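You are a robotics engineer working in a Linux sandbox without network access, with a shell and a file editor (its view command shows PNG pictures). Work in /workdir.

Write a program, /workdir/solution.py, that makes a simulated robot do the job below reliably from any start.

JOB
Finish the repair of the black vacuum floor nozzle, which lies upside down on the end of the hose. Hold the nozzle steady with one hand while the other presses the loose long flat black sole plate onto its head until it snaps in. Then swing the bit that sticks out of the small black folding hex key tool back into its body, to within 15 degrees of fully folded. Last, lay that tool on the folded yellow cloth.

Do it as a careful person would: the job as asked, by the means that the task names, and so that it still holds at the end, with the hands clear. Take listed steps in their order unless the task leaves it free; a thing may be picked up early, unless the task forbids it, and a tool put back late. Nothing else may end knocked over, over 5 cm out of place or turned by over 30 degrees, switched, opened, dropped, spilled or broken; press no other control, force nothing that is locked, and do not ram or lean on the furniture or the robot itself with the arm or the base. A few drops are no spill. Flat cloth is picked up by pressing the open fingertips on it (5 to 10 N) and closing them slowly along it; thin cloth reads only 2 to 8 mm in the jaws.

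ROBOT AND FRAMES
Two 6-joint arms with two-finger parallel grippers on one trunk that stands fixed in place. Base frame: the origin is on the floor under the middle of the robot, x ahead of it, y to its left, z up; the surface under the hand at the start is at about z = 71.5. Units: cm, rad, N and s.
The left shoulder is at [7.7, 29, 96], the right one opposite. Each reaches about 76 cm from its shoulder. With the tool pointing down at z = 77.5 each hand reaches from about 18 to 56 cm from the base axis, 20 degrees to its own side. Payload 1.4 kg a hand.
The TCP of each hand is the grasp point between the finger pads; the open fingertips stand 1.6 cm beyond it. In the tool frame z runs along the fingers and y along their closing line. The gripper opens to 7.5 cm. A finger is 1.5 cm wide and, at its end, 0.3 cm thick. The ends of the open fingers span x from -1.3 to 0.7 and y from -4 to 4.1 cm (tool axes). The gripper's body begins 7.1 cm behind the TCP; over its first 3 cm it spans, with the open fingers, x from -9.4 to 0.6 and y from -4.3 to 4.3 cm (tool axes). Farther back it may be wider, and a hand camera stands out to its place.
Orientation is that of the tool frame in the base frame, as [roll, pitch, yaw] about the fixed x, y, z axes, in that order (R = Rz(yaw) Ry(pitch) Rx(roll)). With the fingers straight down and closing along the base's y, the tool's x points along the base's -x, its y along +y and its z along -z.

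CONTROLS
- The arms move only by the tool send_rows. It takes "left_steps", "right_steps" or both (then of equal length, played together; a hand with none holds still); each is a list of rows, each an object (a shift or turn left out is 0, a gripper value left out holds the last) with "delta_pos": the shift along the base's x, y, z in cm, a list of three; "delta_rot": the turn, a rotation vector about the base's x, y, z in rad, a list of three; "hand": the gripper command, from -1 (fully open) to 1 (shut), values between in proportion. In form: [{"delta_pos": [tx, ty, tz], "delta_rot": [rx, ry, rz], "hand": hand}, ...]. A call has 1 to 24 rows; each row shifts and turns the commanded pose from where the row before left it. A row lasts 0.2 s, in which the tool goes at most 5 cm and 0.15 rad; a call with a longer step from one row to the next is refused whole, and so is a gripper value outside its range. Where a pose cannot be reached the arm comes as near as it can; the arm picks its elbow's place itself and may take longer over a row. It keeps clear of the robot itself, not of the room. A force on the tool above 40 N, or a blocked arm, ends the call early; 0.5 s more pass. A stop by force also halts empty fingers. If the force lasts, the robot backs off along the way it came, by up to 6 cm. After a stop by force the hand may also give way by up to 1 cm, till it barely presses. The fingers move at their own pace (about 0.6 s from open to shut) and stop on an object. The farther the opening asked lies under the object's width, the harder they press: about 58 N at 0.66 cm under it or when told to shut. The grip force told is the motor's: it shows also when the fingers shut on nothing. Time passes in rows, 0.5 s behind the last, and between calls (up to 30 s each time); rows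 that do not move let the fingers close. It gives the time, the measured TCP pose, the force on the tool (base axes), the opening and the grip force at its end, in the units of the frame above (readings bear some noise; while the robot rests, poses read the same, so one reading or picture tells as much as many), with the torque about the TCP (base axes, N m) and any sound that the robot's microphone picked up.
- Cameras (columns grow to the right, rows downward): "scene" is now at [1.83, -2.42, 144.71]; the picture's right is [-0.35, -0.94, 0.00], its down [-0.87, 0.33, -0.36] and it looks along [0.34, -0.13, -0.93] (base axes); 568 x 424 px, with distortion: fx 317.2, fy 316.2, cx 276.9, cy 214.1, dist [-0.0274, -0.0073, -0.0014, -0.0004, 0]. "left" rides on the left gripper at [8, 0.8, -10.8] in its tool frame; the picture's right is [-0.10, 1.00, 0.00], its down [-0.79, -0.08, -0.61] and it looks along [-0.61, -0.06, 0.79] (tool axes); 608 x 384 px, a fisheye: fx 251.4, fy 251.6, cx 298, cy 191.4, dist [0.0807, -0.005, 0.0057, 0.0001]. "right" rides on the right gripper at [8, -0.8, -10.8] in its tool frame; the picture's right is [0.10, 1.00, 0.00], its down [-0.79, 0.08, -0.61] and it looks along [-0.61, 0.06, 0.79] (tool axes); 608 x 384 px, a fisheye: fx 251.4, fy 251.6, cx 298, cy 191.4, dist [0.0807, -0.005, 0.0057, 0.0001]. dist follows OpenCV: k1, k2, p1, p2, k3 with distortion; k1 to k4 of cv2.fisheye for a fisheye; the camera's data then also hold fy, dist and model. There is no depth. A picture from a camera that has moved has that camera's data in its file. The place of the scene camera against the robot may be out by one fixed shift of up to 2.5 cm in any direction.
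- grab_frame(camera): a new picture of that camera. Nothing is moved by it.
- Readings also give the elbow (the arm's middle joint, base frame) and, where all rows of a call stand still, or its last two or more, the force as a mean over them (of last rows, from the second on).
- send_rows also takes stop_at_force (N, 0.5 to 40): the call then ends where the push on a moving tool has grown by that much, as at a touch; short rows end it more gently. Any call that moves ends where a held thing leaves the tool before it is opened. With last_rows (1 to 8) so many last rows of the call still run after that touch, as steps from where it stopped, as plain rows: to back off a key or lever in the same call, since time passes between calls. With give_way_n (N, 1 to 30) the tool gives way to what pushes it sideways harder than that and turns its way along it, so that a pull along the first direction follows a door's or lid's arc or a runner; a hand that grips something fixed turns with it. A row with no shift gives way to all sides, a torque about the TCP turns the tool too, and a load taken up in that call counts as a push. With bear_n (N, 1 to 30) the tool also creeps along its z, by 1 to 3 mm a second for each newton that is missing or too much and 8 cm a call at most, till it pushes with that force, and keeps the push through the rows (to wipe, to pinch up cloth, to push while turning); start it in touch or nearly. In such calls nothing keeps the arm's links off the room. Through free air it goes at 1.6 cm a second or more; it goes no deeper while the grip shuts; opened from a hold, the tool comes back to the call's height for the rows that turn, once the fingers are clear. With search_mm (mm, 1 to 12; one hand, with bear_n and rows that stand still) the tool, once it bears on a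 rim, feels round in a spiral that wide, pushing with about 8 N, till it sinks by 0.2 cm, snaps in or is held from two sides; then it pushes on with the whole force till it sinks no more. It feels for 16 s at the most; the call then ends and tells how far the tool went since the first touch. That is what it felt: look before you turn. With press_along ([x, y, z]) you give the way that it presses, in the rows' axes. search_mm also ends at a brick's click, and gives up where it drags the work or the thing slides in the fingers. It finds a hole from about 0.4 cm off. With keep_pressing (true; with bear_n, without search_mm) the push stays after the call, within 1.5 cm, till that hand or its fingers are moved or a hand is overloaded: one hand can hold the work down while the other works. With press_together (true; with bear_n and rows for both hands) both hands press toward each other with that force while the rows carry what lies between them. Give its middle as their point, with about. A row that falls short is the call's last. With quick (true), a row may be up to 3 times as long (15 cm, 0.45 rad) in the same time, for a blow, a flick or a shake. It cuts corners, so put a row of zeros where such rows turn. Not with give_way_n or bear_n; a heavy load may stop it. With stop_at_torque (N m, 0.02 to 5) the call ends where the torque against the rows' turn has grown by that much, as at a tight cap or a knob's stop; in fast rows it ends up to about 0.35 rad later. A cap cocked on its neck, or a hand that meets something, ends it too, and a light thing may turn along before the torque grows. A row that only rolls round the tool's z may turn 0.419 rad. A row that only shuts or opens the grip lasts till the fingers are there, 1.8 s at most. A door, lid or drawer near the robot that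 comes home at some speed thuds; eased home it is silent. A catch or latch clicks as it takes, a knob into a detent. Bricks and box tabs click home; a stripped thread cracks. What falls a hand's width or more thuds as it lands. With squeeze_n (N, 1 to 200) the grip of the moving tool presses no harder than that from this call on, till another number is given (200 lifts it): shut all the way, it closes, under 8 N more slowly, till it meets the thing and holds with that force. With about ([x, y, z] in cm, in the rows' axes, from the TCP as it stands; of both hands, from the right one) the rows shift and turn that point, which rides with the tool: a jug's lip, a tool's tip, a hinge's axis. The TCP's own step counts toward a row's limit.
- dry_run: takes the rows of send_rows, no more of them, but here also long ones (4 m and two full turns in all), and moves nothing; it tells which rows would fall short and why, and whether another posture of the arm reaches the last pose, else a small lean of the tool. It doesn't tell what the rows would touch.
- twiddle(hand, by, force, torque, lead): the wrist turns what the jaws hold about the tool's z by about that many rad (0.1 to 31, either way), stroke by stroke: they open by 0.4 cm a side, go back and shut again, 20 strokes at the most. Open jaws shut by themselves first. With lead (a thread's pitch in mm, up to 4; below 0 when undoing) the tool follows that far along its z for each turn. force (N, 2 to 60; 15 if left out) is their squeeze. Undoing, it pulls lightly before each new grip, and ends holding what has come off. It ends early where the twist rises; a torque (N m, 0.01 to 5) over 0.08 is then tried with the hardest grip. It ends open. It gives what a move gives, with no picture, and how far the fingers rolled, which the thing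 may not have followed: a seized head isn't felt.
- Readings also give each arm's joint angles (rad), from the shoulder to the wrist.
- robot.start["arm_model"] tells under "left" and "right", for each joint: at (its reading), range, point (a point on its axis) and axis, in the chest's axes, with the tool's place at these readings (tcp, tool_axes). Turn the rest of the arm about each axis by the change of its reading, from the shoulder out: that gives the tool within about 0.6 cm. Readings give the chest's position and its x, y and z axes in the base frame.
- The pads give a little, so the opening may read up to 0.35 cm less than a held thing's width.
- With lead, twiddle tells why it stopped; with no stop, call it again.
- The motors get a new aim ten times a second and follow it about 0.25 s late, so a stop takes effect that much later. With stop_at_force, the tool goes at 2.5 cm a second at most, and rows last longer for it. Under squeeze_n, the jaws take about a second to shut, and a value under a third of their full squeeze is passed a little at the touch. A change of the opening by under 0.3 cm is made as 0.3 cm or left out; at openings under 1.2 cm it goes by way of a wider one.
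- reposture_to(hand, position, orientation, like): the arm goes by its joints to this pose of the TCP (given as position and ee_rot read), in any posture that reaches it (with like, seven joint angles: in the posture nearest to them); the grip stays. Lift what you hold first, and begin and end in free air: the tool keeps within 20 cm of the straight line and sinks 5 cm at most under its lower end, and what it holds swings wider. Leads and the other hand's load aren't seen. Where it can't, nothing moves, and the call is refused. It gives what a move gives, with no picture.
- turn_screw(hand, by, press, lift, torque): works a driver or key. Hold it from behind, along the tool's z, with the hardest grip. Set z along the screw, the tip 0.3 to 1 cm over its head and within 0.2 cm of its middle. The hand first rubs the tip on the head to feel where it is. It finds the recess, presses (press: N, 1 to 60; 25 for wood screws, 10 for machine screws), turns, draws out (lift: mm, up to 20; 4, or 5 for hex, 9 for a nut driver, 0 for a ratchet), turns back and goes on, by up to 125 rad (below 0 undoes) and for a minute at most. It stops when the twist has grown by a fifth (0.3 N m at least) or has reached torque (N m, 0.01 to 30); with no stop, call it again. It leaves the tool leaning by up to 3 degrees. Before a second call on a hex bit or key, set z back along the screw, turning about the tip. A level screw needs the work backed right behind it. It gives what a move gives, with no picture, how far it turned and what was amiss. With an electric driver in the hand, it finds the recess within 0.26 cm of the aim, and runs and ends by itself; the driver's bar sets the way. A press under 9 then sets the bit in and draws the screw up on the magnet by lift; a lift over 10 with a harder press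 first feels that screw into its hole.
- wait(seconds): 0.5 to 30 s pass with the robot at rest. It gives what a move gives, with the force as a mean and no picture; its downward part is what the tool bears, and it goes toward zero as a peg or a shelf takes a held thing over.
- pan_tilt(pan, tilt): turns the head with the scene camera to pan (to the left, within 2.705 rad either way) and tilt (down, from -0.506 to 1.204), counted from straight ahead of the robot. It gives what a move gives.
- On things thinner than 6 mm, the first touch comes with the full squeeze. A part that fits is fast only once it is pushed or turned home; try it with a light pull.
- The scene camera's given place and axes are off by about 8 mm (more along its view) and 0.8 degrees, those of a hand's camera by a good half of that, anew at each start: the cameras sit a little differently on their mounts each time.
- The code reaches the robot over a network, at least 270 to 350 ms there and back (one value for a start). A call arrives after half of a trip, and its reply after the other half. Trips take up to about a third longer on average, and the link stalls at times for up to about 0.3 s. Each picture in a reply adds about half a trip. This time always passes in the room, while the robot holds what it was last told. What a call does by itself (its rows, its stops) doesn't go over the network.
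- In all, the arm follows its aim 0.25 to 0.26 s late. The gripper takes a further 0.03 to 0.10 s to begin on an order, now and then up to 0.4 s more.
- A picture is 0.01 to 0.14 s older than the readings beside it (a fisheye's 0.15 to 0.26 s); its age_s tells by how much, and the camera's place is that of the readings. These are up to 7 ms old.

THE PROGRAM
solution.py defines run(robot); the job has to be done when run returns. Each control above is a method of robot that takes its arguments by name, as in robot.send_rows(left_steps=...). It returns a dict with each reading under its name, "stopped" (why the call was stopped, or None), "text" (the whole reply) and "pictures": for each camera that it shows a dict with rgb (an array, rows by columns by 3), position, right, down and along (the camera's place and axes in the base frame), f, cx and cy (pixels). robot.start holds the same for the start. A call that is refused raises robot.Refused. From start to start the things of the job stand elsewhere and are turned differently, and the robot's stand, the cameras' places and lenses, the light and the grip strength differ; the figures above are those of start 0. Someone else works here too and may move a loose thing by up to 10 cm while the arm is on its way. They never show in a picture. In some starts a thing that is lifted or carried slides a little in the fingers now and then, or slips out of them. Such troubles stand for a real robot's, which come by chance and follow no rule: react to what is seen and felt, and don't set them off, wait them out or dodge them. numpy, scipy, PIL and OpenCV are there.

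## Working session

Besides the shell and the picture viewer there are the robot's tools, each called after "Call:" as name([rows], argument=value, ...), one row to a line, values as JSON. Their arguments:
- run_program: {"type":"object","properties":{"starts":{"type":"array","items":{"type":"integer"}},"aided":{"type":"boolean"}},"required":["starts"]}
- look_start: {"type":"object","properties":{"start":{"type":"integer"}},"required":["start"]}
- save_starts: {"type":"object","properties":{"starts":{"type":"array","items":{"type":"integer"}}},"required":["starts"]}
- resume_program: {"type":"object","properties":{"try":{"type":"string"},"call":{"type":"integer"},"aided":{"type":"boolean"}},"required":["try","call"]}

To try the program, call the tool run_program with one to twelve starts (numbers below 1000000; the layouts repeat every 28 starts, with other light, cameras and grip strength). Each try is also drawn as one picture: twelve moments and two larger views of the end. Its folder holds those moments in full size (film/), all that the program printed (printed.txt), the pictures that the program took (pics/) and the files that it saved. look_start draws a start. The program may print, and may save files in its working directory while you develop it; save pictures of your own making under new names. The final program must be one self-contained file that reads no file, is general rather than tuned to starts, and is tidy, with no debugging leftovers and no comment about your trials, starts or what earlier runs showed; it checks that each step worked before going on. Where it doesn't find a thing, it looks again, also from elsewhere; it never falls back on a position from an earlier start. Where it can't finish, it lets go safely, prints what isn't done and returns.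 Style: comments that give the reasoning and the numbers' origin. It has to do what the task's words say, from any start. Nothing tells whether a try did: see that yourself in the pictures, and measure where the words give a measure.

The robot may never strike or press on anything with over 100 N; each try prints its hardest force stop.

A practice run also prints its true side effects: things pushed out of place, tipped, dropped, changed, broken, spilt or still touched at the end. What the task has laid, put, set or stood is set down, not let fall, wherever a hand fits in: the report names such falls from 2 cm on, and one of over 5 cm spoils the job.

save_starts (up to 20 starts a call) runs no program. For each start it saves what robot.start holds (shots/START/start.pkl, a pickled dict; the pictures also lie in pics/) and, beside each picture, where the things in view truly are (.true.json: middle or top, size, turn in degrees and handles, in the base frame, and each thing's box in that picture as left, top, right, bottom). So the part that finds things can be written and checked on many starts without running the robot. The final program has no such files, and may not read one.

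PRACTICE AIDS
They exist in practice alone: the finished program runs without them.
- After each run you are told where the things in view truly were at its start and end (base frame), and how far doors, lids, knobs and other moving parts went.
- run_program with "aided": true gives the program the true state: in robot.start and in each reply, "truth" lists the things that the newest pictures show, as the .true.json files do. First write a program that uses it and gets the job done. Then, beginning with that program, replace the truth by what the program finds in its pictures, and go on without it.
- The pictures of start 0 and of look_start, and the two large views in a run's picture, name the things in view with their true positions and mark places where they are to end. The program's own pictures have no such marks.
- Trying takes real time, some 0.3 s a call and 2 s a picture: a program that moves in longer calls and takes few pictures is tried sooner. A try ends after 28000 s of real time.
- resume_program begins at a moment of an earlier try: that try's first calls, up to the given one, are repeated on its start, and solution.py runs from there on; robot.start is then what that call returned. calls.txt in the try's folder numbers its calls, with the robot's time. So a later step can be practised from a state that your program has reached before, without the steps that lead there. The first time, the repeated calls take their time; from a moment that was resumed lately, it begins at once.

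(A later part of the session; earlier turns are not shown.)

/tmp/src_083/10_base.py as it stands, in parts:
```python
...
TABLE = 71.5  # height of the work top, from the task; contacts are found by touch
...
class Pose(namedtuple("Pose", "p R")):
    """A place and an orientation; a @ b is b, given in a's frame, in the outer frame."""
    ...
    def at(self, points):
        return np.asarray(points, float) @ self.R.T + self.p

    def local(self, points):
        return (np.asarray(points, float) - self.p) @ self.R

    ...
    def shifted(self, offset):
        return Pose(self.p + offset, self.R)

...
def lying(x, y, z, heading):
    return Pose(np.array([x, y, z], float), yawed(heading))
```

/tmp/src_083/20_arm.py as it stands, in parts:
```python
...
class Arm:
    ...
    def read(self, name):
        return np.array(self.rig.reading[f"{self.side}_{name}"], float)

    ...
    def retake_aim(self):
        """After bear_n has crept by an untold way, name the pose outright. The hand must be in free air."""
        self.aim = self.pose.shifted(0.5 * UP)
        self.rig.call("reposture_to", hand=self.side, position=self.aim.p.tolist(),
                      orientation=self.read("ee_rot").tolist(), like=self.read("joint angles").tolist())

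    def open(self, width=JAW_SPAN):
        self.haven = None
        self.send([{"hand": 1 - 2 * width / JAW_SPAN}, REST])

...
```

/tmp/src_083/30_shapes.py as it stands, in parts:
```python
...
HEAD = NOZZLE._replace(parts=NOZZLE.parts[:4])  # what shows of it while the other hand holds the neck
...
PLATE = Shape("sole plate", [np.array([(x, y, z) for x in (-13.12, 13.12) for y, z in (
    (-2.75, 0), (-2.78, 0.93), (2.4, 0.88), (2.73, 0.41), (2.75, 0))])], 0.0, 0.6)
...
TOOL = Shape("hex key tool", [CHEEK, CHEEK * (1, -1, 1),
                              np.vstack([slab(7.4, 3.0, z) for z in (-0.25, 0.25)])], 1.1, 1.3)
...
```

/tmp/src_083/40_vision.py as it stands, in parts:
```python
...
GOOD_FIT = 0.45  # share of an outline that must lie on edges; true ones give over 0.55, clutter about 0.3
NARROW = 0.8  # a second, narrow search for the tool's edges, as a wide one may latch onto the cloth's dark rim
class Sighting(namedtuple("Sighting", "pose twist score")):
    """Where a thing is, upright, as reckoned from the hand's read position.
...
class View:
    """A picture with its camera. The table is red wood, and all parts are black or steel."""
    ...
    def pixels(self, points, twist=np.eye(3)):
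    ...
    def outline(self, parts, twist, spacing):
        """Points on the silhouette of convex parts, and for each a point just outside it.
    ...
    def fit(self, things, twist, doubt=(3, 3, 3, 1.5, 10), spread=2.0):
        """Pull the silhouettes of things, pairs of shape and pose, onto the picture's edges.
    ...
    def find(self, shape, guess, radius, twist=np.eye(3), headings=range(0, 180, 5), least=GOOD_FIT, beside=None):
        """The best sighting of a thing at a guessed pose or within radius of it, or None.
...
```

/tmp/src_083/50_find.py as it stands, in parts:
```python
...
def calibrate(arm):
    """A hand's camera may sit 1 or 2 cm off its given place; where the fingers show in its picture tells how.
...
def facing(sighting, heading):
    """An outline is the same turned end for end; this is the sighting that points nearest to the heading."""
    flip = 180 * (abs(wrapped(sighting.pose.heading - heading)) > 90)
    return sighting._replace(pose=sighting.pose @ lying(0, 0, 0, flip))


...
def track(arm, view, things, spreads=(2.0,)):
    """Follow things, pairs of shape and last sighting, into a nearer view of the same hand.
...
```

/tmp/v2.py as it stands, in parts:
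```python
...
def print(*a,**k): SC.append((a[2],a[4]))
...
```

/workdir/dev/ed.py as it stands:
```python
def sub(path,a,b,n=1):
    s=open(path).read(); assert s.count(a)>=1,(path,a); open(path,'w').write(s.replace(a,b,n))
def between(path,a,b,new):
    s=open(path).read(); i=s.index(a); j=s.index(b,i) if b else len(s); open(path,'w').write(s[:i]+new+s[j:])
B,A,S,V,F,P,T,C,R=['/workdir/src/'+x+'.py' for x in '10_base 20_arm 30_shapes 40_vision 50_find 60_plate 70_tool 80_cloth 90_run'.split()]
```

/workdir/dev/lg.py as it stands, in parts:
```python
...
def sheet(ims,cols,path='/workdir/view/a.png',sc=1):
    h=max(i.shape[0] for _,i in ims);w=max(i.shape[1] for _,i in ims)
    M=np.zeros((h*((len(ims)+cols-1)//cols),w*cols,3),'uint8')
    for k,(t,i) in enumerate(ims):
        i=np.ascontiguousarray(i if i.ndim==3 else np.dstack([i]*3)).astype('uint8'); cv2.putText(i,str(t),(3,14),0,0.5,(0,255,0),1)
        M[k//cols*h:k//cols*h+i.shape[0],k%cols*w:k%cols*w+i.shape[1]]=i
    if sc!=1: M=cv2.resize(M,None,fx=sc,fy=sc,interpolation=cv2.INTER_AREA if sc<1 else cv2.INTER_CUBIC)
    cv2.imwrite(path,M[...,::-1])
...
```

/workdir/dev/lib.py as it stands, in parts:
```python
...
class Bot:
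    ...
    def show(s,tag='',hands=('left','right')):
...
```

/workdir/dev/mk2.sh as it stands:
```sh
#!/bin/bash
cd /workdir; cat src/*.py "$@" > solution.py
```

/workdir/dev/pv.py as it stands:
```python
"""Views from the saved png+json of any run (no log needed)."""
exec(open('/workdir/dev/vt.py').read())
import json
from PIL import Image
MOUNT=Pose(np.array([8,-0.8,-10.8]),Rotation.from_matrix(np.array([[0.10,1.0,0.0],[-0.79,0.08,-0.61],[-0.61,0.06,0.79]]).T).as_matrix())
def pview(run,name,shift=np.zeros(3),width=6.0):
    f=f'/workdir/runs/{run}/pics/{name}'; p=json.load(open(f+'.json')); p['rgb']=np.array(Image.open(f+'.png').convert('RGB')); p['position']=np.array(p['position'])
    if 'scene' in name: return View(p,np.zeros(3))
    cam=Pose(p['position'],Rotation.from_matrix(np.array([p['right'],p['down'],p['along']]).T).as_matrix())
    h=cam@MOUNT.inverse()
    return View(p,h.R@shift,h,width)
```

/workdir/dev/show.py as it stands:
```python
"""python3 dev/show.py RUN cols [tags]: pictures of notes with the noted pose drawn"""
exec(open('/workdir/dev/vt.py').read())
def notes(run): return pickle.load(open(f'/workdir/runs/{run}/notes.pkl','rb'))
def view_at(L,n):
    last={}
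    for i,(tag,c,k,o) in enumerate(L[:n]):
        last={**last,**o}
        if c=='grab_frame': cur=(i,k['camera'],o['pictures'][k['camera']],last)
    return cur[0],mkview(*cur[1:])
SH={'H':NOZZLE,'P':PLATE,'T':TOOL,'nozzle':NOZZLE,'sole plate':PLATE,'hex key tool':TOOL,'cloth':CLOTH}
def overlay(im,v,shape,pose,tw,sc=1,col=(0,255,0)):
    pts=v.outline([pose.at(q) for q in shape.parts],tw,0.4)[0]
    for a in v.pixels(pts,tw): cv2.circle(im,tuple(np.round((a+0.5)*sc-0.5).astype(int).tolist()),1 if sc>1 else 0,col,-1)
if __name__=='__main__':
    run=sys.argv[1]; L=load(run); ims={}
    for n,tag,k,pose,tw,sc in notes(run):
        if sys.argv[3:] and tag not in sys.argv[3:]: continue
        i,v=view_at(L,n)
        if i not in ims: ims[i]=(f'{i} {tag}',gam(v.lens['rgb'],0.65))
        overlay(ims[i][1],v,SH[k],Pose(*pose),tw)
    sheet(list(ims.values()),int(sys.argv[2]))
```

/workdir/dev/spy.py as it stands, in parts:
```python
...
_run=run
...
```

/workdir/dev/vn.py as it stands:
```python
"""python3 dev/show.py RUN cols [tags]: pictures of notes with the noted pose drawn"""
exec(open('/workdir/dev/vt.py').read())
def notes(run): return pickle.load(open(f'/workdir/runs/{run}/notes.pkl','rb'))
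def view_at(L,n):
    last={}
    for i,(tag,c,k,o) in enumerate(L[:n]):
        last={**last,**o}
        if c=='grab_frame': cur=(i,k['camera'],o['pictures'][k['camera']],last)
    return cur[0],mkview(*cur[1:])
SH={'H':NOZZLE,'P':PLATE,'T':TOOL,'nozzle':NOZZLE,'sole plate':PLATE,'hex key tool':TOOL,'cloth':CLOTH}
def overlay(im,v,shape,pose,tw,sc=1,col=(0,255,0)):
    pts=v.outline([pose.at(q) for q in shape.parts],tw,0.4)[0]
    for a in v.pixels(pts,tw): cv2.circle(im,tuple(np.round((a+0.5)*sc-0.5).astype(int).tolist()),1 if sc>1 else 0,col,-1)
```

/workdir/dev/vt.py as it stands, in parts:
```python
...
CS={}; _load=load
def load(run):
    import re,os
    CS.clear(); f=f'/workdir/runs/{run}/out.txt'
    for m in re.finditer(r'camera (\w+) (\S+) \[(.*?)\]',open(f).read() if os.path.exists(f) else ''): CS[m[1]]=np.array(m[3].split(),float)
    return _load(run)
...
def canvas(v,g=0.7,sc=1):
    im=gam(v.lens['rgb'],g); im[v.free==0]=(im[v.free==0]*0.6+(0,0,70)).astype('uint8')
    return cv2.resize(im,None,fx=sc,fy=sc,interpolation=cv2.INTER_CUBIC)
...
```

View /workdir/view/a.png

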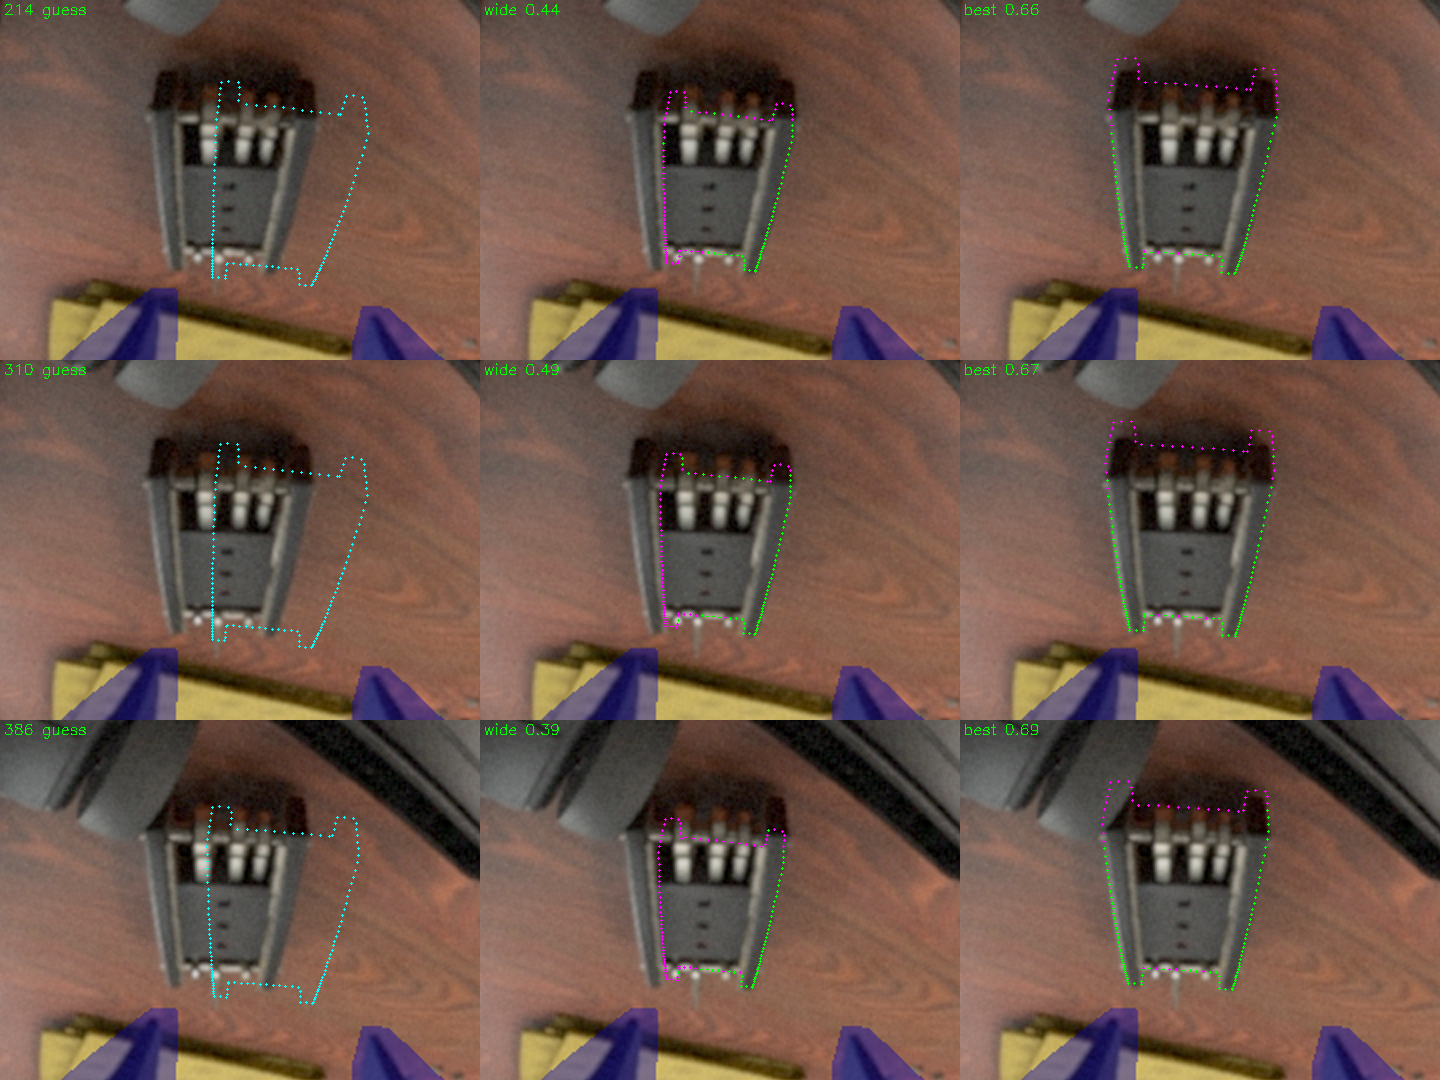

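```bash
cd /workdir && cat src/60_plate.py; ls runs/*/notes.pkl | wc -l; ls runs/*/notes.pkl | cut -d/ -f2 | cut -c1-3 | uniq -c | tr '\n' ' '; nproc; cat dev/lg.py
```

```text
# ---------------------------------------------------------------- step 1: the sole plate

NECK = np.array([-0.9, -13.7, 0.0])  # a straight piece of the neck, far enough back to leave the other hand room
TIP = 1.6  # the fingertips end this far below the TCP, at any tilt from 0 to 35 degrees
BRISTLES, PLATE_TOP = 0.35, 0.9  # heights over the face of the head
BAND_MIDDLE = -0.45  # across the plate: midway between the step and the groove that flank a raised band on its top
ROOMY = 9.0  # a plate this far from the head's middle line leaves room for an open finger between them


def hold_nozzle(rig, rough, beside):
    """Grip the neck with the right hand; gives the nozzle's pose."""
    hand = rig.right
    hand.open()
    hand.travel(stance(hand, rough, (0, -10, 13), 90, (15, 25, 35)))
    nozzle = sight(hand, hand.look(), NOZZLE, rough.pose, 12, headings=near(rough.pose.heading, 30),
                   least=0.38, beside=beside)  # the rear wall lies in shadow, which costs some of the fit
    note('neck', nozzle, 'nozzle')  #D
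    if np.linalg.norm(nozzle.pose.p - rough.pose.p) < 5:  # no more than the cameras can disagree by
        rig.scene_shift += nozzle.pose.p - rough.pose.p
    grip = pointing(73, 33)  # along that piece, and leaning back from the head
    hand.travel(nozzle.hand(NECK + 5.5 * UP, grip), rest=0)
    hand.settle(nozzle.hand(NECK, grip), within=0.25)
    if abs(hand.shut(30) - 3.8) > 0.5:  # the neck is 3.9 thick, and the pads give up to 0.35
        raise Trouble(f"the jaws read {hand.width:.1f} cm on the nozzle's neck")
    return nozzle.pose


def plate_grip(hand, alongs, across, height, *places):
    """How to take the plate at these places: the first way in reach, which is as central and upright as can be."""
    for along in alongs:
        for tilt in (12, 20, 28, 34, 38):
            grip = Pose(np.array([along, across, TIP + height]), pointing(0, tilt))
            if hand.reaches(*(place.hand(grip.p + offset, grip.R) for place in places
                              for offset in ((-3, 0, 3), (0, 0, 0), (0, 0, 5)))):
                return grip
    raise Trouble("the sole plate is out of reach")


def make_room(hand, nozzle, across):
    """Slide the held nozzle back from a plate that lies this far from its middle line; gives its new pose."""
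    before = hand.pose
    hand.settle(before.shifted(min(across - ROOMY, 0) * nozzle.R[:, 1]), within=0.4)
    hand.haven = hand.aim
    print('   slid', hand.pose.p - before.p, hand.read('force'))  #D
    return nozzle.shifted(hand.pose.p - before.p)


def fetch_plate(hand, view, head, guess):
    """Grip the plate by its long edges; gives the head and the plate as last seen, and the grip.

    One edge is only 0.4 high, so the fingertips must be on the table.
    """
    plate = facing(sight(hand, view.without(NOZZLE, head), PLATE, guess, 13), head.pose.heading)
    plate, head = track(hand, view, [(PLATE, plate), (HEAD, head)])
    note('over', plate, 'sole plate'); note('over', head, 'nozzle')  #D
    grip = plate_grip(hand, (-6, -8, -10, -11.5), 0, 0, head, plate)  # from -6 on, its near end is in view
    print('grip', grip.p, np.degrees(turn_between(pointing(0), grip.R)))  #D
    # The plate will hide the head, so the head is measured now, from the posture that will place it.
    hand.travel(head.hand(grip.p + (-2.5, 0, 3), grip.R))
    head, plate = track(hand, hand.look(), [(HEAD, head), (PLATE, plate)])
    note('bare', head, 'nozzle'); note('bare', plate, 'sole plate')  #D
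    hand.follow([plate.hand(grip.p + (-2.5, 0, height), grip.R) for height in (6, 3)], rest=2)
    plate, = track(hand, hand.look(), [(PLATE, plate)])
    note('pre', plate, 'sole plate')  #D
    if abs(grip_plate(hand, plate, grip) - 5.4) > 0.2:  # it is 5.5 wide, and the pads give a little
        raise Trouble(f"the jaws read {hand.width:.1f} cm on the sole plate")
    return head, plate, grip


def grip_plate(hand, plate, grip):
    """Go down till the fingertips bear on what is under them, and shut the jaws; gives their opening."""
    touching = hand.poise(plate.hand(*grip), 0.8, within=0.15)
    hand.go(hand.pressing(5, touching), step=1)  # pictures tell the height only to that 0.8 cm
    print('touch', plate.pose.local(hand.pose.p), grip.p, hand.read('force'))  #D
    return hand.shut(50)


def hand_in(hand, sighting):
    """The hand's pose in a thing's frame."""
    return sighting.pose.inverse() @ Pose(hand.pose.p, sighting.twist @ hand.pose.R)


def let_in(hand, head, held, start):
    """Let the held plate into the channel between the head's bristles, from this place in the head's frame."""
    print('held', held.p, np.degrees(turn_between(pointing(0), held.R)))  #D
    seat = head.hand(held.p + start, held.R)
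    over = seat.shifted(1.8 * UP)  # on the way the hand sags by up to 1 cm, and the plate's ribs would catch
    hand.settle(Pose(np.r_[hand.pose.p[:2], over.p[2]], over.R), within=0.5)  # level first, as its far end may droop
    hand.settle(over, within=0.5)
    hand.poise(seat, 0.9)
    hand.settle(seat, within=0.08)
    hand.open(hand.width + 0.85)  # a wider opening would brush a wheel
    hand.rise(3)


def place_plate(hand, head, plate, grip):
    """Carry the plate over to the head."""
    # First out from under whatever overhangs its far end, then up beside the head.
    sideways = -np.clip(head.pose.local(plate.pose.p)[1] - 9.5, 0, 3) * head.pose.R[:, 1]
    hand.settle(plate.hand(grip.p + 0.9 * UP, grip.R), within=0.4)
    hand.go(hand.aim.shifted(sideways), step=1.5, rest=0)
    hand.haven = hand.haven.shifted(sideways)
    hand.rise(3.0)
    guess = Pose(hand.pose.p, hand.twist @ hand.pose.R) @ grip.inverse()
    plate, = track(hand, hand.look(), [(PLATE, plate._replace(pose=guess))])
    note('held', plate, 'sole plate')  #D
    held = hand_in(hand, plate)
    try:
        # The fingertips stay just over the bristles. Off the front row the plate slides in; on the rear one it rides.
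        let_in(hand, head, held, (0.03, 0.3, 0.6))
    except Slip:  # across the head's edge it would spoil any new view of the head, so that is put right at once
        along, across, _ = (hand_in(hand, head) @ held.inverse()).p
        print('   slipped at', along, across)  #D
        hand.rise(3)
        if across > 3.3:  # beyond the front bristles it tips off, and its middle comes to lie at 5.5 or more
            make_room(hand.rig.right, head.pose, max(across, 5.5))
            raise
        push_in(hand, head, along, across)


def push_in(hand, head, along, across):
    """Push a plate that overhangs the head back by its front edge, with the shut fingertips just over the bristles."""
    stroke = -(across + 1) * head.pose.R[:, 1]
    poses = (head.hand((along - 1, across + 4.2, BRISTLES + 0.2 + TIP), pointing(0, tilt))
             for tilt in (10, 18, 26, 32, 38))
    pose = first_in_reach(hand, poses, lambda pose: (pose.shifted(2 * UP), pose))
    hand.shut(60)
    hand.travel(pose.shifted(2 * UP), rest=0)
    hand.settle(pose)
    with suppress(Trouble):  # it ends against the plate in its channel
        hand.settle(pose.shifted(stroke), within=0.3)
    hand.rise(3)
    hand.look(); rel('pushed')  #D


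def reseat_plate(hand, head, offset):
    """Take the plate by the raised band along its top, and let it in anew. Dragging would not do: its ribs catch."""
    print('   reseat')  #D
    plate = head._replace(pose=head.pose @ offset)
    grip = plate_grip(hand, (-4, -6, -7.5), BAND_MIDDLE, 0.5, plate)  # beyond 8 there is no groove for the front finger
    print('   band', grip.p, np.degrees(turn_between(pointing(0), grip.R)))  #D
    across = 0.35 if offset.p[1] < -0.2 else 0.12  # taken off the rear bristles it hangs askew, and falls back by 0.25
    hand.open(3.2)
    hand.travel(plate.hand(grip.p + 2.5 * UP, grip.R), rest=0)
    with suppress(Slip):  # it has then dropped back onto the head
        # The band is 1.9 wide, and 3.1 with the rear edge; 3.5 would take in the head's own ridge.
        if 1.6 < grip_plate(hand, plate, grip) < 3.2 and not hand.rig.snapped:
            print('   width', hand.width); rel('gripped')  #D
            held = hand_in(hand, plate)
            hand.rise(1.5)
            let_in(hand, head, held, (0.07, across, 0.35))
            return
    print('   missed', hand.width)  #D
    hand.go(hand.pose)
    hand.open(hand.width + 0.6)
    hand.rise(3)


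def plate_offset(hand, head):
    """Look down on the head; gives it anew, and the plate's pose on it.

    The other hand keeps the head still, so the fit is tied to the last sighting: an overhanging plate would bias it.
    """
    hand.open(6.3)  # wide enough to see between the fingers
    hand.travel(stance(hand, head, (-8, 0, 5), 0, (0, 8, 16, 24, 32)))
    view = hand.look()
    head, = view.fit([(COVERED_HEAD, head.pose)], head.twist, doubt=(1, 1, 1, 0.3, 3))
    note('top', head, 'nozzle'); rel('top')  #D
    offset = view.plate_marks(head)
    if not offset or head.score < 0.35:  # an overhang takes up to half of the outline
        raise Trouble("the sole plate does not show on the head")
    print('   offset', offset.p[:2], round(offset.heading, 1))  #D
    return head, offset


def press_plate(hand, head):
    """Press on the plate's very middle, as it only tips if pressed beside it; up to the 30 N that such a fit may need.

    Upright fingers spare the soft wrist. The deep aim that gives the force must keep clear of the other arm too.
    """
    poses = (head.hand((-0.5, 0, PLATE_TOP + TIP), pointing(heading, tilt, lean))
             for tilt in (10, 18, 26, 32, 38) for heading, lean in ((0, 0), (15, 0), (20, -10)))
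    pose = first_in_reach(hand, poses, lambda pose: (pose.shifted(3 * UP), pose, hand.pressing(30, pose)))
    print('   touch at', np.degrees(turn_between(head.twist.T @ head.pose.R @ pointing(0), pose.R)))  #D
    hand.shut(60)
    hand.travel(pose.shifted(2.5 * UP), rest=0)
    touching = hand.poise(pose, 0.6)
    firm = hand.pressing(20, touching)  # a deeper aim would count as a blocked arm, so bear_n gives the rest
    way = hand.pressing(30, touching).p - firm.p
    way /= np.linalg.norm(way)
    with suppress(Trouble):  # a stop only lets the push off
        hand.go(firm, step=1.2, rest=2)
        print('   press', head.pose.local(hand.pose.p), hand.read('force'), hand.rig.sounds)  #D
        if not hand.rig.snapped:
            hand.follow([], rest=15, bear_n=min(30, -32 * way[2]), press_along=way.tolist())
            print('   bear', way, head.pose.local(hand.pose.p), hand.read('force'), hand.rig.sounds)  #D
    hand.go(touching, step=2)
    for _ in range(4):  # bear_n has moved the aim by an untold way; a push beyond the friction's 4 N shows it
        if hand.read("force")[2] > 4:
            hand.go(hand.aim.shifted(-1.5 * way))
    hand.aim = hand.pose
    hand.rise(3)
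    hand.retake_aim()


def fit_plate(rig):
    """Hold the nozzle, put the plate on its head, and line it up and press till it is heard to snap."""
    if rig.snapped:
        return
    hand = rig.left
    rough = survey(rig.right, NOZZLE)
    beside = None  # the plate's pose in the nozzle's frame; if it is not to be seen, it may lie on the head already
    with suppress(Trouble):
        beside = rough.pose.inverse() @ survey(hand, PLATE).pose
    nozzle = hold_nozzle(rig, rough, beside)
    spot = Sighting(nozzle @ (beside or lying(0, 10, -NOZZLE.height, 0)), np.eye(3), 0)
    if beside and abs(beside.p[0]) < 15 and 5 < beside.p[1] < ROOMY:
        nozzle = make_room(rig.right, nozzle, beside.p[1])
        beside = nozzle.inverse() @ spot.pose
    hand.open()
    hand.travel(stance(hand, facing(spot, nozzle.heading), (-12, -5, 14), 0, (5, 15, 25, 35, 45)))
    view = hand.look()
    head = sight(hand, view, HEAD, nozzle, 5, headings=near(nozzle.heading), beside=beside)
    if beside:
        head, plate, grip = fetch_plate(hand, view, head, head.pose @ beside)
        place_plate(hand, head, plate, grip)
    pressed = False
    for _ in range(14):
        seen, offset = plate_offset(hand, head)
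        if np.linalg.norm(offset.p) < 0.6:  # nothing overhangs, so this is the best sighting yet
            head = seen
        # Beyond these limits it rides on the bristles, or sinks in beside its catches.
        lined_up = -0.18 < offset.p[0] < 0.42 and -0.23 < offset.p[1] < 0.13 and abs(offset.heading) < 1.7
        pressed = rig.snapped or lined_up and not pressed  # if one press has not done it, a second will not
        if pressed:
            press_plate(hand, seen)
        else:
            reseat_plate(hand, seen, offset)
        if pressed and rig.snapped:
            plate_offset(hand, head)  #D
            rig.right.open()
            return
    raise Trouble("the sole plate does not snap in")

169
      1 022       1 023       1 024       3 025       2 026       2 027       3 028       2 029       3 030       1 031       6 032       6 033       4 034       6 035       8 036       1 037       1 038       6 040       8 041       1 042       1 043       1 044       1 045       1 046       4 047       4 048       1 049       1 050       1 051       1 052       1 053       1 054       1 055       1 056       1 057       8 058       6 059      10 060       1 061       5 062       5 063       8 064       4 065       5 068       1 069       1 070       5 071       5 072       6 073       5 074       3 075       2 079       1 080       1 084 2
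import pickle,sys,numpy as np,cv2,glob
np.set_printoptions(precision=2, suppress=True, linewidth=200)
def load(run): return pickle.load(open(f'/workdir/runs/{run}/log.pkl','rb'))
def pics(run):
    out=[];last={}
    for tag,n,k,o in load(run):
        if isinstance(o,dict):
            last={**last,**o}
            if n=='grab_frame': out.append((tag,k['camera'],o['pictures'][k['camera']],last))
    return out
def tru(r,name):
    t=r.get('truth'); t=t['things'] if isinstance(t,dict) else t
    for x in t or []:
        if x['name']==name: return x
def gam(a,g=0.6): return (255*(np.asarray(a)/255.)**g).astype('uint8')
def sheet(ims,cols,path='/workdir/view/a.png',sc=1):
    h=max(i.shape[0] for _,i in ims);w=max(i.shape[1] for _,i in ims)
    M=np.zeros((h*((len(ims)+cols-1)//cols),w*cols,3),'uint8')
    for k,(t,i) in enumerate(ims):
        i=np.ascontiguousarray(i if i.ndim==3 else np.dstack([i]*3)).astype('uint8'); cv2.putText(i,str(t),(3,14),0,0.5,(0,255,0),1)
        M[k//cols*h:k//cols*h+i.shape[0],k%cols*w:k%cols*w+i.shape[1]]=i
    if sc!=1: M=cv2.resize(M,None,fx=sc,fy=sc,interpolation=cv2.INTER_AREA if sc<1 else cv2.INTER_CUBIC)
    cv2.imwrite(path,M[...,::-1])
if __name__=='__main__':
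    P=pics(sys.argv[1]); sel=sys.argv[3:] 
    sheet([(f'{i} {t}',gam(p['rgb'])) for i,(t,c,p,r) in enumerate(P) if not sel or t in sel or str(i) in sel],int(sys.argv[2]))
```

```bash
cd /workdir && cat > dev/pull.py <<'EOF'
"""Collect every tracked view of the logged runs, with the guess it began from."""
import sys; sys.argv=['x']; __name__='m'
exec(open('/workdir/dev/show.py').read())
out=[]
for f in sorted(glob.glob('/workdir/runs/*/notes.pkl')):
    run=f.split('/')[-2]
    if int(run[:3])<40: continue
    try: L=load(run); N=notes(run)
    except Exception as e: print(run,e); continue
    prev={}
    for n,tag,k,pose,tw,sc in N:
        s=Sighting(Pose(*pose),tw,sc)
        if tag in('near','lost','bare','pre') and k in prev:
            i,v=view_at(L,n)
            g=prev[k]
            if k=='hex key tool' or k=='nozzle' or tag=='pre':
                shape={'hex key tool':TOOL,'nozzle':HEAD,'sole plate':PLATE}[k]
                pts=np.vstack(shape.parts); d=v.pixels(s.pose.at(pts),s.twist)-v.pixels(facing(g,s.pose.heading).pose.at(pts),g.twist)
                reach=2*min(v.lens['f']/np.linalg.norm(g.pose.p-v.camera.p),10)
                out.append(dict(run=run,i=i,tag=tag,k=k,guess=(tuple(g.pose),g.twist,g.score),got=(tuple(s.pose),s.twist,s.score),px=np.linalg.norm(d.mean(0)),reach=reach,
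                    view=(v.lens,v.camera.p-v.lens['position'],tuple(v.hand),[o for t,c,kk,o in L[:i+1] if isinstance(o,dict) and 'right_width' in o][-1][('right' if k=='hex key tool' else 'left')+'_width']) if k=='hex key tool' else None))
        if tag not in('lost','scene','high') and not tag.startswith('askew'): prev[k]=s
pickle.dump(out,open('/tmp/pull.pkl','wb'))
for k,tag in (('hex key tool','near'),('hex key tool','lost'),('nozzle','bare'),('sole plate','pre'),('nozzle','lost')):
    x=np.array([o['px']/o['reach'] for o in out if o['k']==k and o['tag']==tag])
    if len(x): print(k,tag,len(x),'shift/reach pct 50,90,97,100',np.percentile(x,[50,90,97,100]))
for o in out:
    if o['tag']=='lost': print(o['run'],o['i'],o['k'],'%.2f'%o['got'][2])
EOF
time python3 dev/pull.py
```

```text
hex key tool near 510 shift/reach pct 50,90,97,100 [0.23 0.58 0.8  1.22]
hex key tool lost 16 shift/reach pct 50,90,97,100 [0.53 0.88 0.95 0.99]
nozzle bare 85 shift/reach pct 50,90,97,100 [0.25 0.47 0.54 0.61]
sole plate pre 85 shift/reach pct 50,90,97,100 [0.34 0.67 0.8  0.83]
nozzle lost 5 shift/reach pct 50,90,97,100 [1.82 2.84 3.08 3.18]
060_start5007 678 nozzle 0.19
060_start5007 723 nozzle 0.05
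060_start5007 769 nozzle 0.04
060_start5007 813 nozzle 0.18
060_start5007 858 nozzle 0.17
072_start71002 510 hex key tool 0.37
072_start71002 530 hex key tool 0.39
072_start71002 550 hex key tool 0.38
072_start71015 559 hex key tool 0.42
072_start71016 146 hex key tool 0.40
072_start71016 397 hex key tool 0.44
073_start71016 242 hex key tool 0.45
073_start71016 257 hex key tool 0.42
073_start71016 272 hex key tool 0.45
073_start71017 601 hex key tool 0.23
073_start71017 822 hex key tool 0.33
073_start71017 839 hex key tool 0.29
073_start71017 856 hex key tool 0.31
074_start71005 248 hex key tool 0.04
074_start71010 392 hex key tool 0.17
074_start71010 420 hex key tool 0.17
real	0m24.346s
user	0m15.467s
sys	0m3.650s
```

```bash
cd /workdir && cat > /tmp/t3.py <<'EOF'
exec(open('/workdir/dev/pv.py').read())
D=[o for o in pickle.load(open('/tmp/pull.pkl','rb')) if o['view']]
part=int(sys.argv[1]); res={}
OFFS=[(0,0,0),(0,1.2,0),(0,-1.2,0),(1.2,0,0),(-1.2,0,0)]
for j,o in enumerate(D):
    if j%2!=part: continue
    lens,sh,hand,w=o['view']; v=View(lens,sh,Pose(*hand),w)
    g=Sighting(Pose(*o['guess'][0]),*o['guess'][1:])
    res[j]=[[ (lambda f:(tuple(f.pose),f.twist,f.score))(v.fit([(TOOL,g.pose.shifted(g.pose.R@off))],g.twist,spread=sp)[0]) for sp in (2.0,NARROW)] for off in OFFS]
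pickle.dump(res,open(f'/tmp/t3_{part}.pkl','wb'))
EOF
export OMP_NUM_THREADS=1; time (python3 /tmp/t3.py 0 & python3 /tmp/t3.py 1; wait)
cat > /tmp/t4.py <<'EOF'
exec(open('/workdir/dev/pv.py').read())
D=[o for o in pickle.load(open('/tmp/pull.pkl','rb')) if o['view']]
R={**pickle.load(open('/tmp/t3_0.pkl','rb')),**pickle.load(open('/tmp/t3_1.pkl','rb'))}
ims=[]; m0=[]
for j,o in enumerate(D):
    g=Sighting(Pose(*o['guess'][0]),*o['guess'][1:])
    F=[[Sighting(Pose(*f[0]),*f[1:]) for f in row] for row in R[j]]
    merit=lambda f:f.score-0.1*abs(f.pose.p[2]-g.pose.p[2])
    old=max(F[0],key=merit); new=max(sum(F,[]),key=merit); m0.append(merit(old))
    d=np.linalg.norm(old.pose.p-new.pose.p)
    if d>0.3 or old.score<GOOD_FIT:
        print(j,o['run'],o['i'],'old %.2f %.2f'%(old.score,merit(old)),g.pose.local(old.pose.p),'new %.2f %.2f'%(new.score,merit(new)),g.pose.local(new.pose.p),'d %.1f'%d)
        if d>0.3:
            lens,sh,hand,w=o['view']; v=View(lens,sh,Pose(*hand),w); im=canvas(v,0.65,2)
            for f,col in((old,(255,0,255)),(new,(0,255,0))):
                for q in v.pixels(v.outline([f.pose.at(q) for q in TOOL.parts],f.twist,0.3)[0],f.twist): cv2.circle(im,tuple(np.round(2*q).astype(int).tolist()),1,col,-1)
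            c=np.round(2*v.pixels(new.pose.p[None],new.twist)[0]).astype(int); x0=max(c[0]-150,0); y0=max(c[1]-140,0)
            ims.append(('%d %.2f>%.2f'%(j,old.score,new.score),im[y0:y0+280,x0:x0+300]))
print(np.percentile(m0,[1,3,5,10,25,50]),len(ims))
sheet(ims[:30],6)
EOF
python3 /tmp/t4.py
```

```text
87 058_start4010 170 old 0.53 0.35 [0.23 1.72 1.78] new 0.46 0.39 [ 1.81 -0.38 -0.68] d 3.6
247 072_start71002 510 old 0.43 0.40 [-0.78  0.1  -0.32] new 0.45 0.42 [-1.51  0.09 -0.25] d 0.7
248 072_start71002 530 old 0.42 0.39 [-0.93  0.2  -0.35] new 0.46 0.43 [-1.53  0.25 -0.32] d 0.6
276 072_start71016 146 old 0.40 0.38 [0.09 1.36 0.18] new 0.41 0.39 [0.1  1.37 0.2 ] d 0.0
356 073_start71010 908 old 0.54 0.37 [-1.26  0.95  1.71] new 0.60 0.44 [-0.08  0.73  1.68] d 1.2
408 073_start71017 601 old 0.23 0.07 [-1.4  -0.23 -1.61] new 0.78 0.51 [-3.6  -0.78 -2.71] d 2.5
434 074_start71005 248 old 0.04 0.04 [ 0.96  0.1  -0.01] new 0.09 0.06 [ 0.99 -2.29 -0.31] d 2.4
447 074_start71010 392 old 0.17 0.16 [ 0.21  0.04 -0.11] new 0.19 0.18 [ 0.42  0.36 -0.03] d 0.4
449 074_start71010 420 old 0.17 0.15 [ 0.13 -0.18  0.16] new 0.70 0.63 [-0.64  2.59 -0.68] d 3.0
457 074_start71013 178 old 0.59 0.56 [1.   0.37 0.31] new 0.60 0.58 [0.68 0.41 0.24] d 0.3
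[0.36 0.45 0.51 0.58 0.65 0.71] 9
real	1m9.090s
user	2m8.222s
sys	0m0.839s
```

View /workdir/view/a.png

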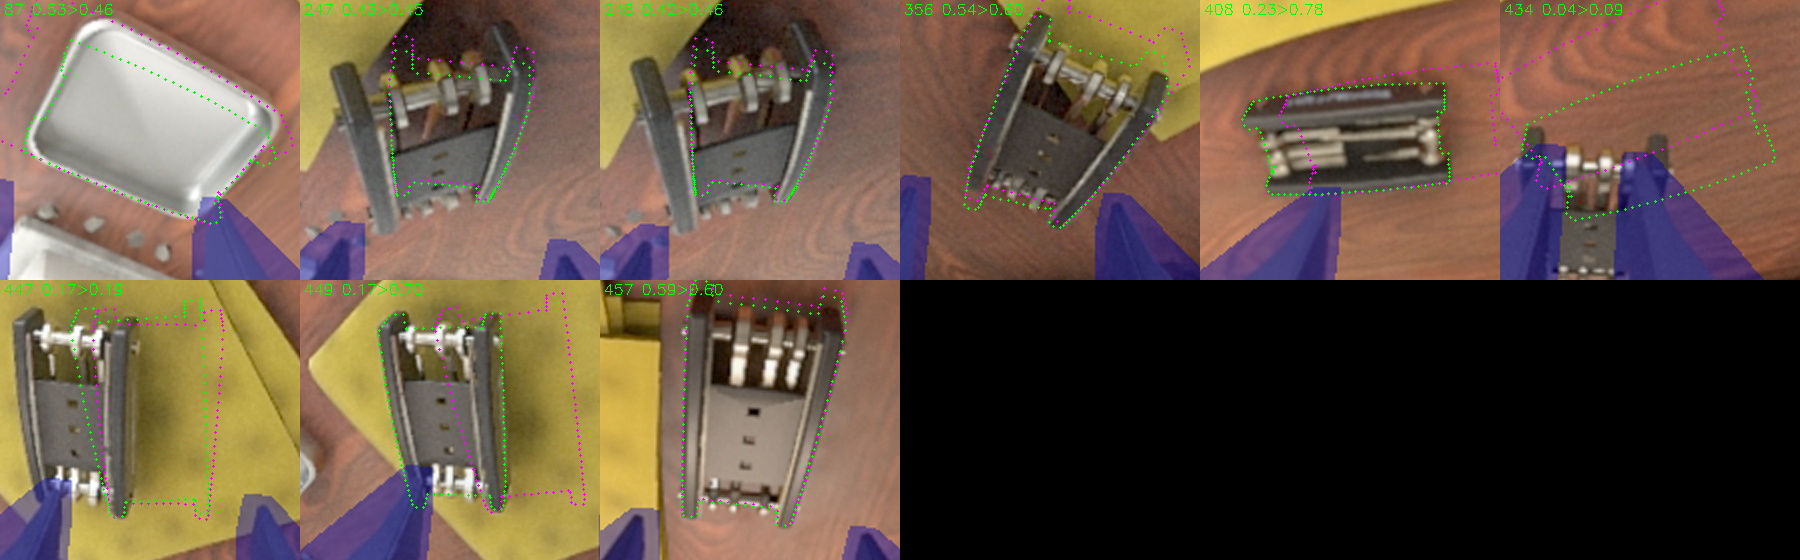

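```bash
cd /workdir && python3 - <<'EOF'
exec(open('dev/ed.py').read())
between(F,'def track(arm','    if found[0].score < GOOD_FIT:','''def track(arm, view, things, spreads=(2.0,)):
    """Follow things, pairs of shape and last sighting, into a nearer view of the same hand.

    As the hand turns, its readings' errors shift them by up to 1.5 cm, and from close by a fit pulls in 1 cm only.
    So more fits begin that far to each side, but these must be clearly better to count. A fit that changes
    the height counts less too: a true one does so by 0.7 at most, a false one by 1 to 3.
    """
    last, fits = things[0][1], []
    for aside, spread in product([(0, 0, 0), (0, 1.5, 0), (0, -1.5, 0), (1.5, 0, 0), (-1.5, 0, 0)], spreads):
        guesses = [(shape, sighting.pose.shifted(last.pose.R @ aside)) for shape, sighting in things]
        found = view.fit(guesses, last.twist, spread=spread)
        doubt = np.linalg.norm(aside) + abs(found[0].pose.p[2] - last.pose.p[2])
        fits.append((found[0].score - 0.1 * doubt, found))
    _, found = max(fits, key=lambda fit: fit[0])
''')
EOF
cat > /tmp/t5.py <<'EOF'
import sys; part=int(sys.argv[1]); sys.argv=['x']; __name__='m'
exec(open('/workdir/dev/show.py').read())
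note=lambda *a:None
class A: twist=None
def old_track(view,things,spreads):
    guesses,last=[(s,x.pose) for s,x in things],things[0][1]
    return max((view.fit(guesses,last.twist,spread=sp) for sp in spreads),key=lambda f:f[0].score-0.1*abs(f[0].pose.p[2]-last.pose.p[2]))
from collections import Counter
cnt=Counter()
def cmp(name,v,things,spreads=(2.0,)):
    o=old_track(v,things,spreads)
    try: n=track(A(),v,things,spreads)
    except Trouble: n=None
    cnt[name[-1]]+=1
    g=things[0][1].pose
    if n is None:
        if o[0].score>=GOOD_FIT: print(name,'NOW LOST')
    elif max(np.linalg.norm(a.pose.p-b.pose.p) for a,b in zip(o,n))>0.02: print(name,'old %.2f'%o[0].score,g.local(o[0].pose.p),'new %.2f'%n[0].score,g.local(n[0].pose.p),flush=True)
for j,f in enumerate(sorted(glob.glob('/workdir/runs/*/notes.pkl'))):
    run=f.split('/')[-2]
    if int(run[:3])<40 or j%2!=part: continue
    L=load(run); N=notes(run); prev={}
    for n,tag,k,pose,tw,sc in N:
        s=Sighting(Pose(*pose),tw,sc); H,P_='nozzle','sole plate'
        if tag in('near','lost') and k=='hex key tool' and k in prev:
            i,v=view_at(L,n); cmp((run,i,'tool'),v,[(TOOL,prev[k])],(2.0,NARROW))
        elif tag=='bare' and k==H: i,v=view_at(L,n); cmp((run,i,tag),v,[(HEAD,prev[H]),(PLATE,prev[P_])])
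        elif tag=='pre': i,v=view_at(L,n); cmp((run,i,tag),v,[(PLATE,prev[P_])])
        elif tag=='held': i,v=view_at(L,n); cmp((run,i,tag),v,[(PLATE,s)])
        elif tag=='over' and k==H: i,v=view_at(L,n); cmp((run,i,tag),v,[(PLATE,prev[P_]),(HEAD,s)])
        if tag not in('lost','scene','high') and not tag.startswith('askew'): prev[k]=s
print(cnt)
EOF
export OMP_NUM_THREADS=1; time (python3 /tmp/t5.py 0 > /tmp/o0 & python3 /tmp/t5.py 1 > /tmp/o1; wait); cat /tmp/o0 /tmp/o1
cat > /tmp/t6.py <<'EOF'
exec(open('/workdir/dev/pv.py').read())
note=lambda *a:None
class A: twist=None
load('084_start71072'); sh=CS['right']; run='083_start71072'
for a,b in (('162','171'),('202','214'),('227','239'),('251','263'),('275','286'),('299','310'),('351','362'),('375','386'),('418','429'),('441','452')):
    t=pview(run,a+'_right',sh).find(TOOL,lying(48,-5,TABLE,0),13)
    try: f,=track(A(),pview(run,b+'_right',sh),[(TOOL,t)],(2.0,NARROW)); print(b,'%.2f'%f.score,t.pose.local(f.pose.p))
    except Trouble as e: print(b,'lost')
EOF
python3 /tmp/t6.py
```

```text
171 0.82 [ 0.3  -0.11  0.27]
214 0.66 [0.9  1.48 0.37]
239 0.66 [0.76 1.45 0.31]
263 0.66 [0.93 1.45 0.31]
286 0.66 [1.   1.51 0.39]
310 0.67 [0.89 1.49 0.36]
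362 0.66 [-0.72 -1.47  0.32]
386 0.69 [0.9  1.5  0.25]
429 0.66 [0.75 1.43 0.25]
452 0.67 [0.74 1.41 0.24]Traceback (most recent call last):
  File "/tmp/t5.py", line 26, in <module>
    i,v=view_at(L,n); cmp((run,i,'tool'),v,[(TOOL,prev[k])],(2.0,NARROW))
                      ~~~^^^^^^^^^^^^^^^^^^^^^^^^^^^^^^^^^^^^^^^^^^^^^^^^
  File "/tmp/t5.py", line 12, in cmp
    try: n=track(A(),v,things,spreads)
           ~~~~~^^^^^^^^^^^^^^^^^^^^^^
  File "<string>", line 868, in track
AttributeError: 'A' object has no attribute 'side'
Traceback (most recent call last):
  File "/tmp/t5.py", line 26, in <module>
    i,v=view_at(L,n); cmp((run,i,'tool'),v,[(TOOL,prev[k])],(2.0,NARROW))
                      ~~~^^^^^^^^^^^^^^^^^^^^^^^^^^^^^^^^^^^^^^^^^^^^^^^^
  File "/tmp/t5.py", line 12, in cmp
    try: n=track(A(),v,things,spreads)
           ~~~~~^^^^^^^^^^^^^^^^^^^^^^
  File "<string>", line 868, in track
AttributeError: 'A' object has no attribute 'side'

real	1m22.221s
user	2m25.585s
sys	0m2.219s
```

```bash
cd /workdir && sed -i "s/^class A: twist=None/class A: twist=None; side='x'/" /tmp/t5.py && export OMP_NUM_THREADS=1; time (python3 /tmp/t5.py 0 > /tmp/o0 & python3 /tmp/t5.py 1 > /tmp/o1; wait); cat /tmp/o0 /tmp/o1
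```

```text
('074_start71010', 392, 'tool') old 0.17 [ 0.21  0.04 -0.11] new 0.76 [-0.12  3.23 -0.61]
('074_start71010', 420, 'tool') old 0.17 [ 0.13 -0.18  0.16] new 0.76 [-0.5   2.66 -0.66]
Counter({'tool': 301, 'over': 50, 'bare': 45, 'pre': 45, 'held': 43})
('073_start71017', 601, 'tool') old 0.23 [-1.4  -0.23 -1.61] new 0.78 [-3.6  -0.78 -2.71]
Counter({'tool': 225, 'over': 43, 'bare': 40, 'pre': 40, 'held': 37})
real	2m16.025s
user	3m46.481s
sys	0m3.061s
```

```bash
cd /workdir && cat dev/res.py dev/mkres.py dev/res8.sh; sed -n 155,163p runs/083_start71072/calls.txt; head -3 runs/083_start71072/calls.txt
```

```text
def resumed(robot):
    rig=Rig(robot)
    rig.left.camera_shift=np.array([0.53, 0.31, -0.21]); rig.right.camera_shift=np.array([-0.4, -0.17, 0.28])
    head=Sighting(Pose(np.array([53.83566364915459, 6.2450402101473, 74.05510234157259]),np.array([[0.5745002125522546, 0.8185044323505, 0.0], [-0.8185044323504999, 0.5745002125522546, 0.0], [0.0, 0.0, 0.9999999999999999]])),np.array([[0.9996655374753991, -0.00019423939319423758, 0.025860693244377723], [0.0005867391901641036, 0.9998847454989269, -0.015170743411864536], [-0.025854765927085795, 0.015180842848934211, 0.9995504354905016]]),1)
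    rig.left.twist=head.twist; rig.left.retake_aim(); rig.right.haven=rig.right.aim
    return rig,head
"""python3 dev/mkres.py RUN call -> dev/res.py with the head sighting and camera shifts at that call"""
exec(open('/workdir/dev/vn.py').read())
run,call=sys.argv[1],int(sys.argv[2]); L=load(run)
n=[x for x in notes(run) if x[2]=='nozzle' and x[1] in('top','bare') and x[0]<=call+1][-1]
open('/workdir/dev/res.py','w').write(f'''
def resumed(robot):
    rig=Rig(robot)
    rig.left.camera_shift=np.array({CS['left'].tolist()}); rig.right.camera_shift=np.array({CS['right'].tolist()})
    head=Sighting(Pose(np.array({n[3][0].tolist()}),np.array({n[3][1].tolist()})),np.array({n[4].tolist()}),1)
    rig.left.twist=head.twist; rig.left.retake_aim(); rig.right.haven=rig.right.aim
    return rig,head
''')
print([ (i,L[i][0],L[i][1]) for i in range(call-1,call+2)])
#!/bin/bash
for d in /workdir/runs/$1_*; do echo == $d; grep -E "^RES|TROUBLE|missed|width|!!|band|gripped|Trace" $d/out.txt | cut -c1-150 | awk '/^   band/{b=$0; next} /width/{w=$2; next} /gripped/{g=$7" "$8" "$9" "$10; next} /!!/{printf "(%s %s) ", $3,$12; next} /missed/{printf "(missed %s) ",$2; next} {print $0, "| w",w, g; w="";g=""} END{print b}'; done
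155 243.2 s send_rows
156 243.5 s grab_frame
157 245.9 s send_rows
158 247.4 s send_rows
159 249.8 s send_rows
160 251.1 s send_rows
161 252.1 s reposture_to
162 257.0 s send_rows
163 258.3 s pan_tilt
1 0.9 s reposture_to
2 4.0 s send_rows
3 5.0 s reposture_to
```

```bash
cd /workdir && cat > dev/r12.py <<'EOF'

def dev_run(robot):
    global STEPS
    def ready(rig):
        rig.right.retake_aim(); rig.left.retake_aim(); calibrate(rig.right)
    STEPS=[('folding: ready',ready)]+STEPS[2:]
    _run(robot)
EOF
dev/mk2.sh dev/spy.py dev/r12.py
```

```text
(no output)
```

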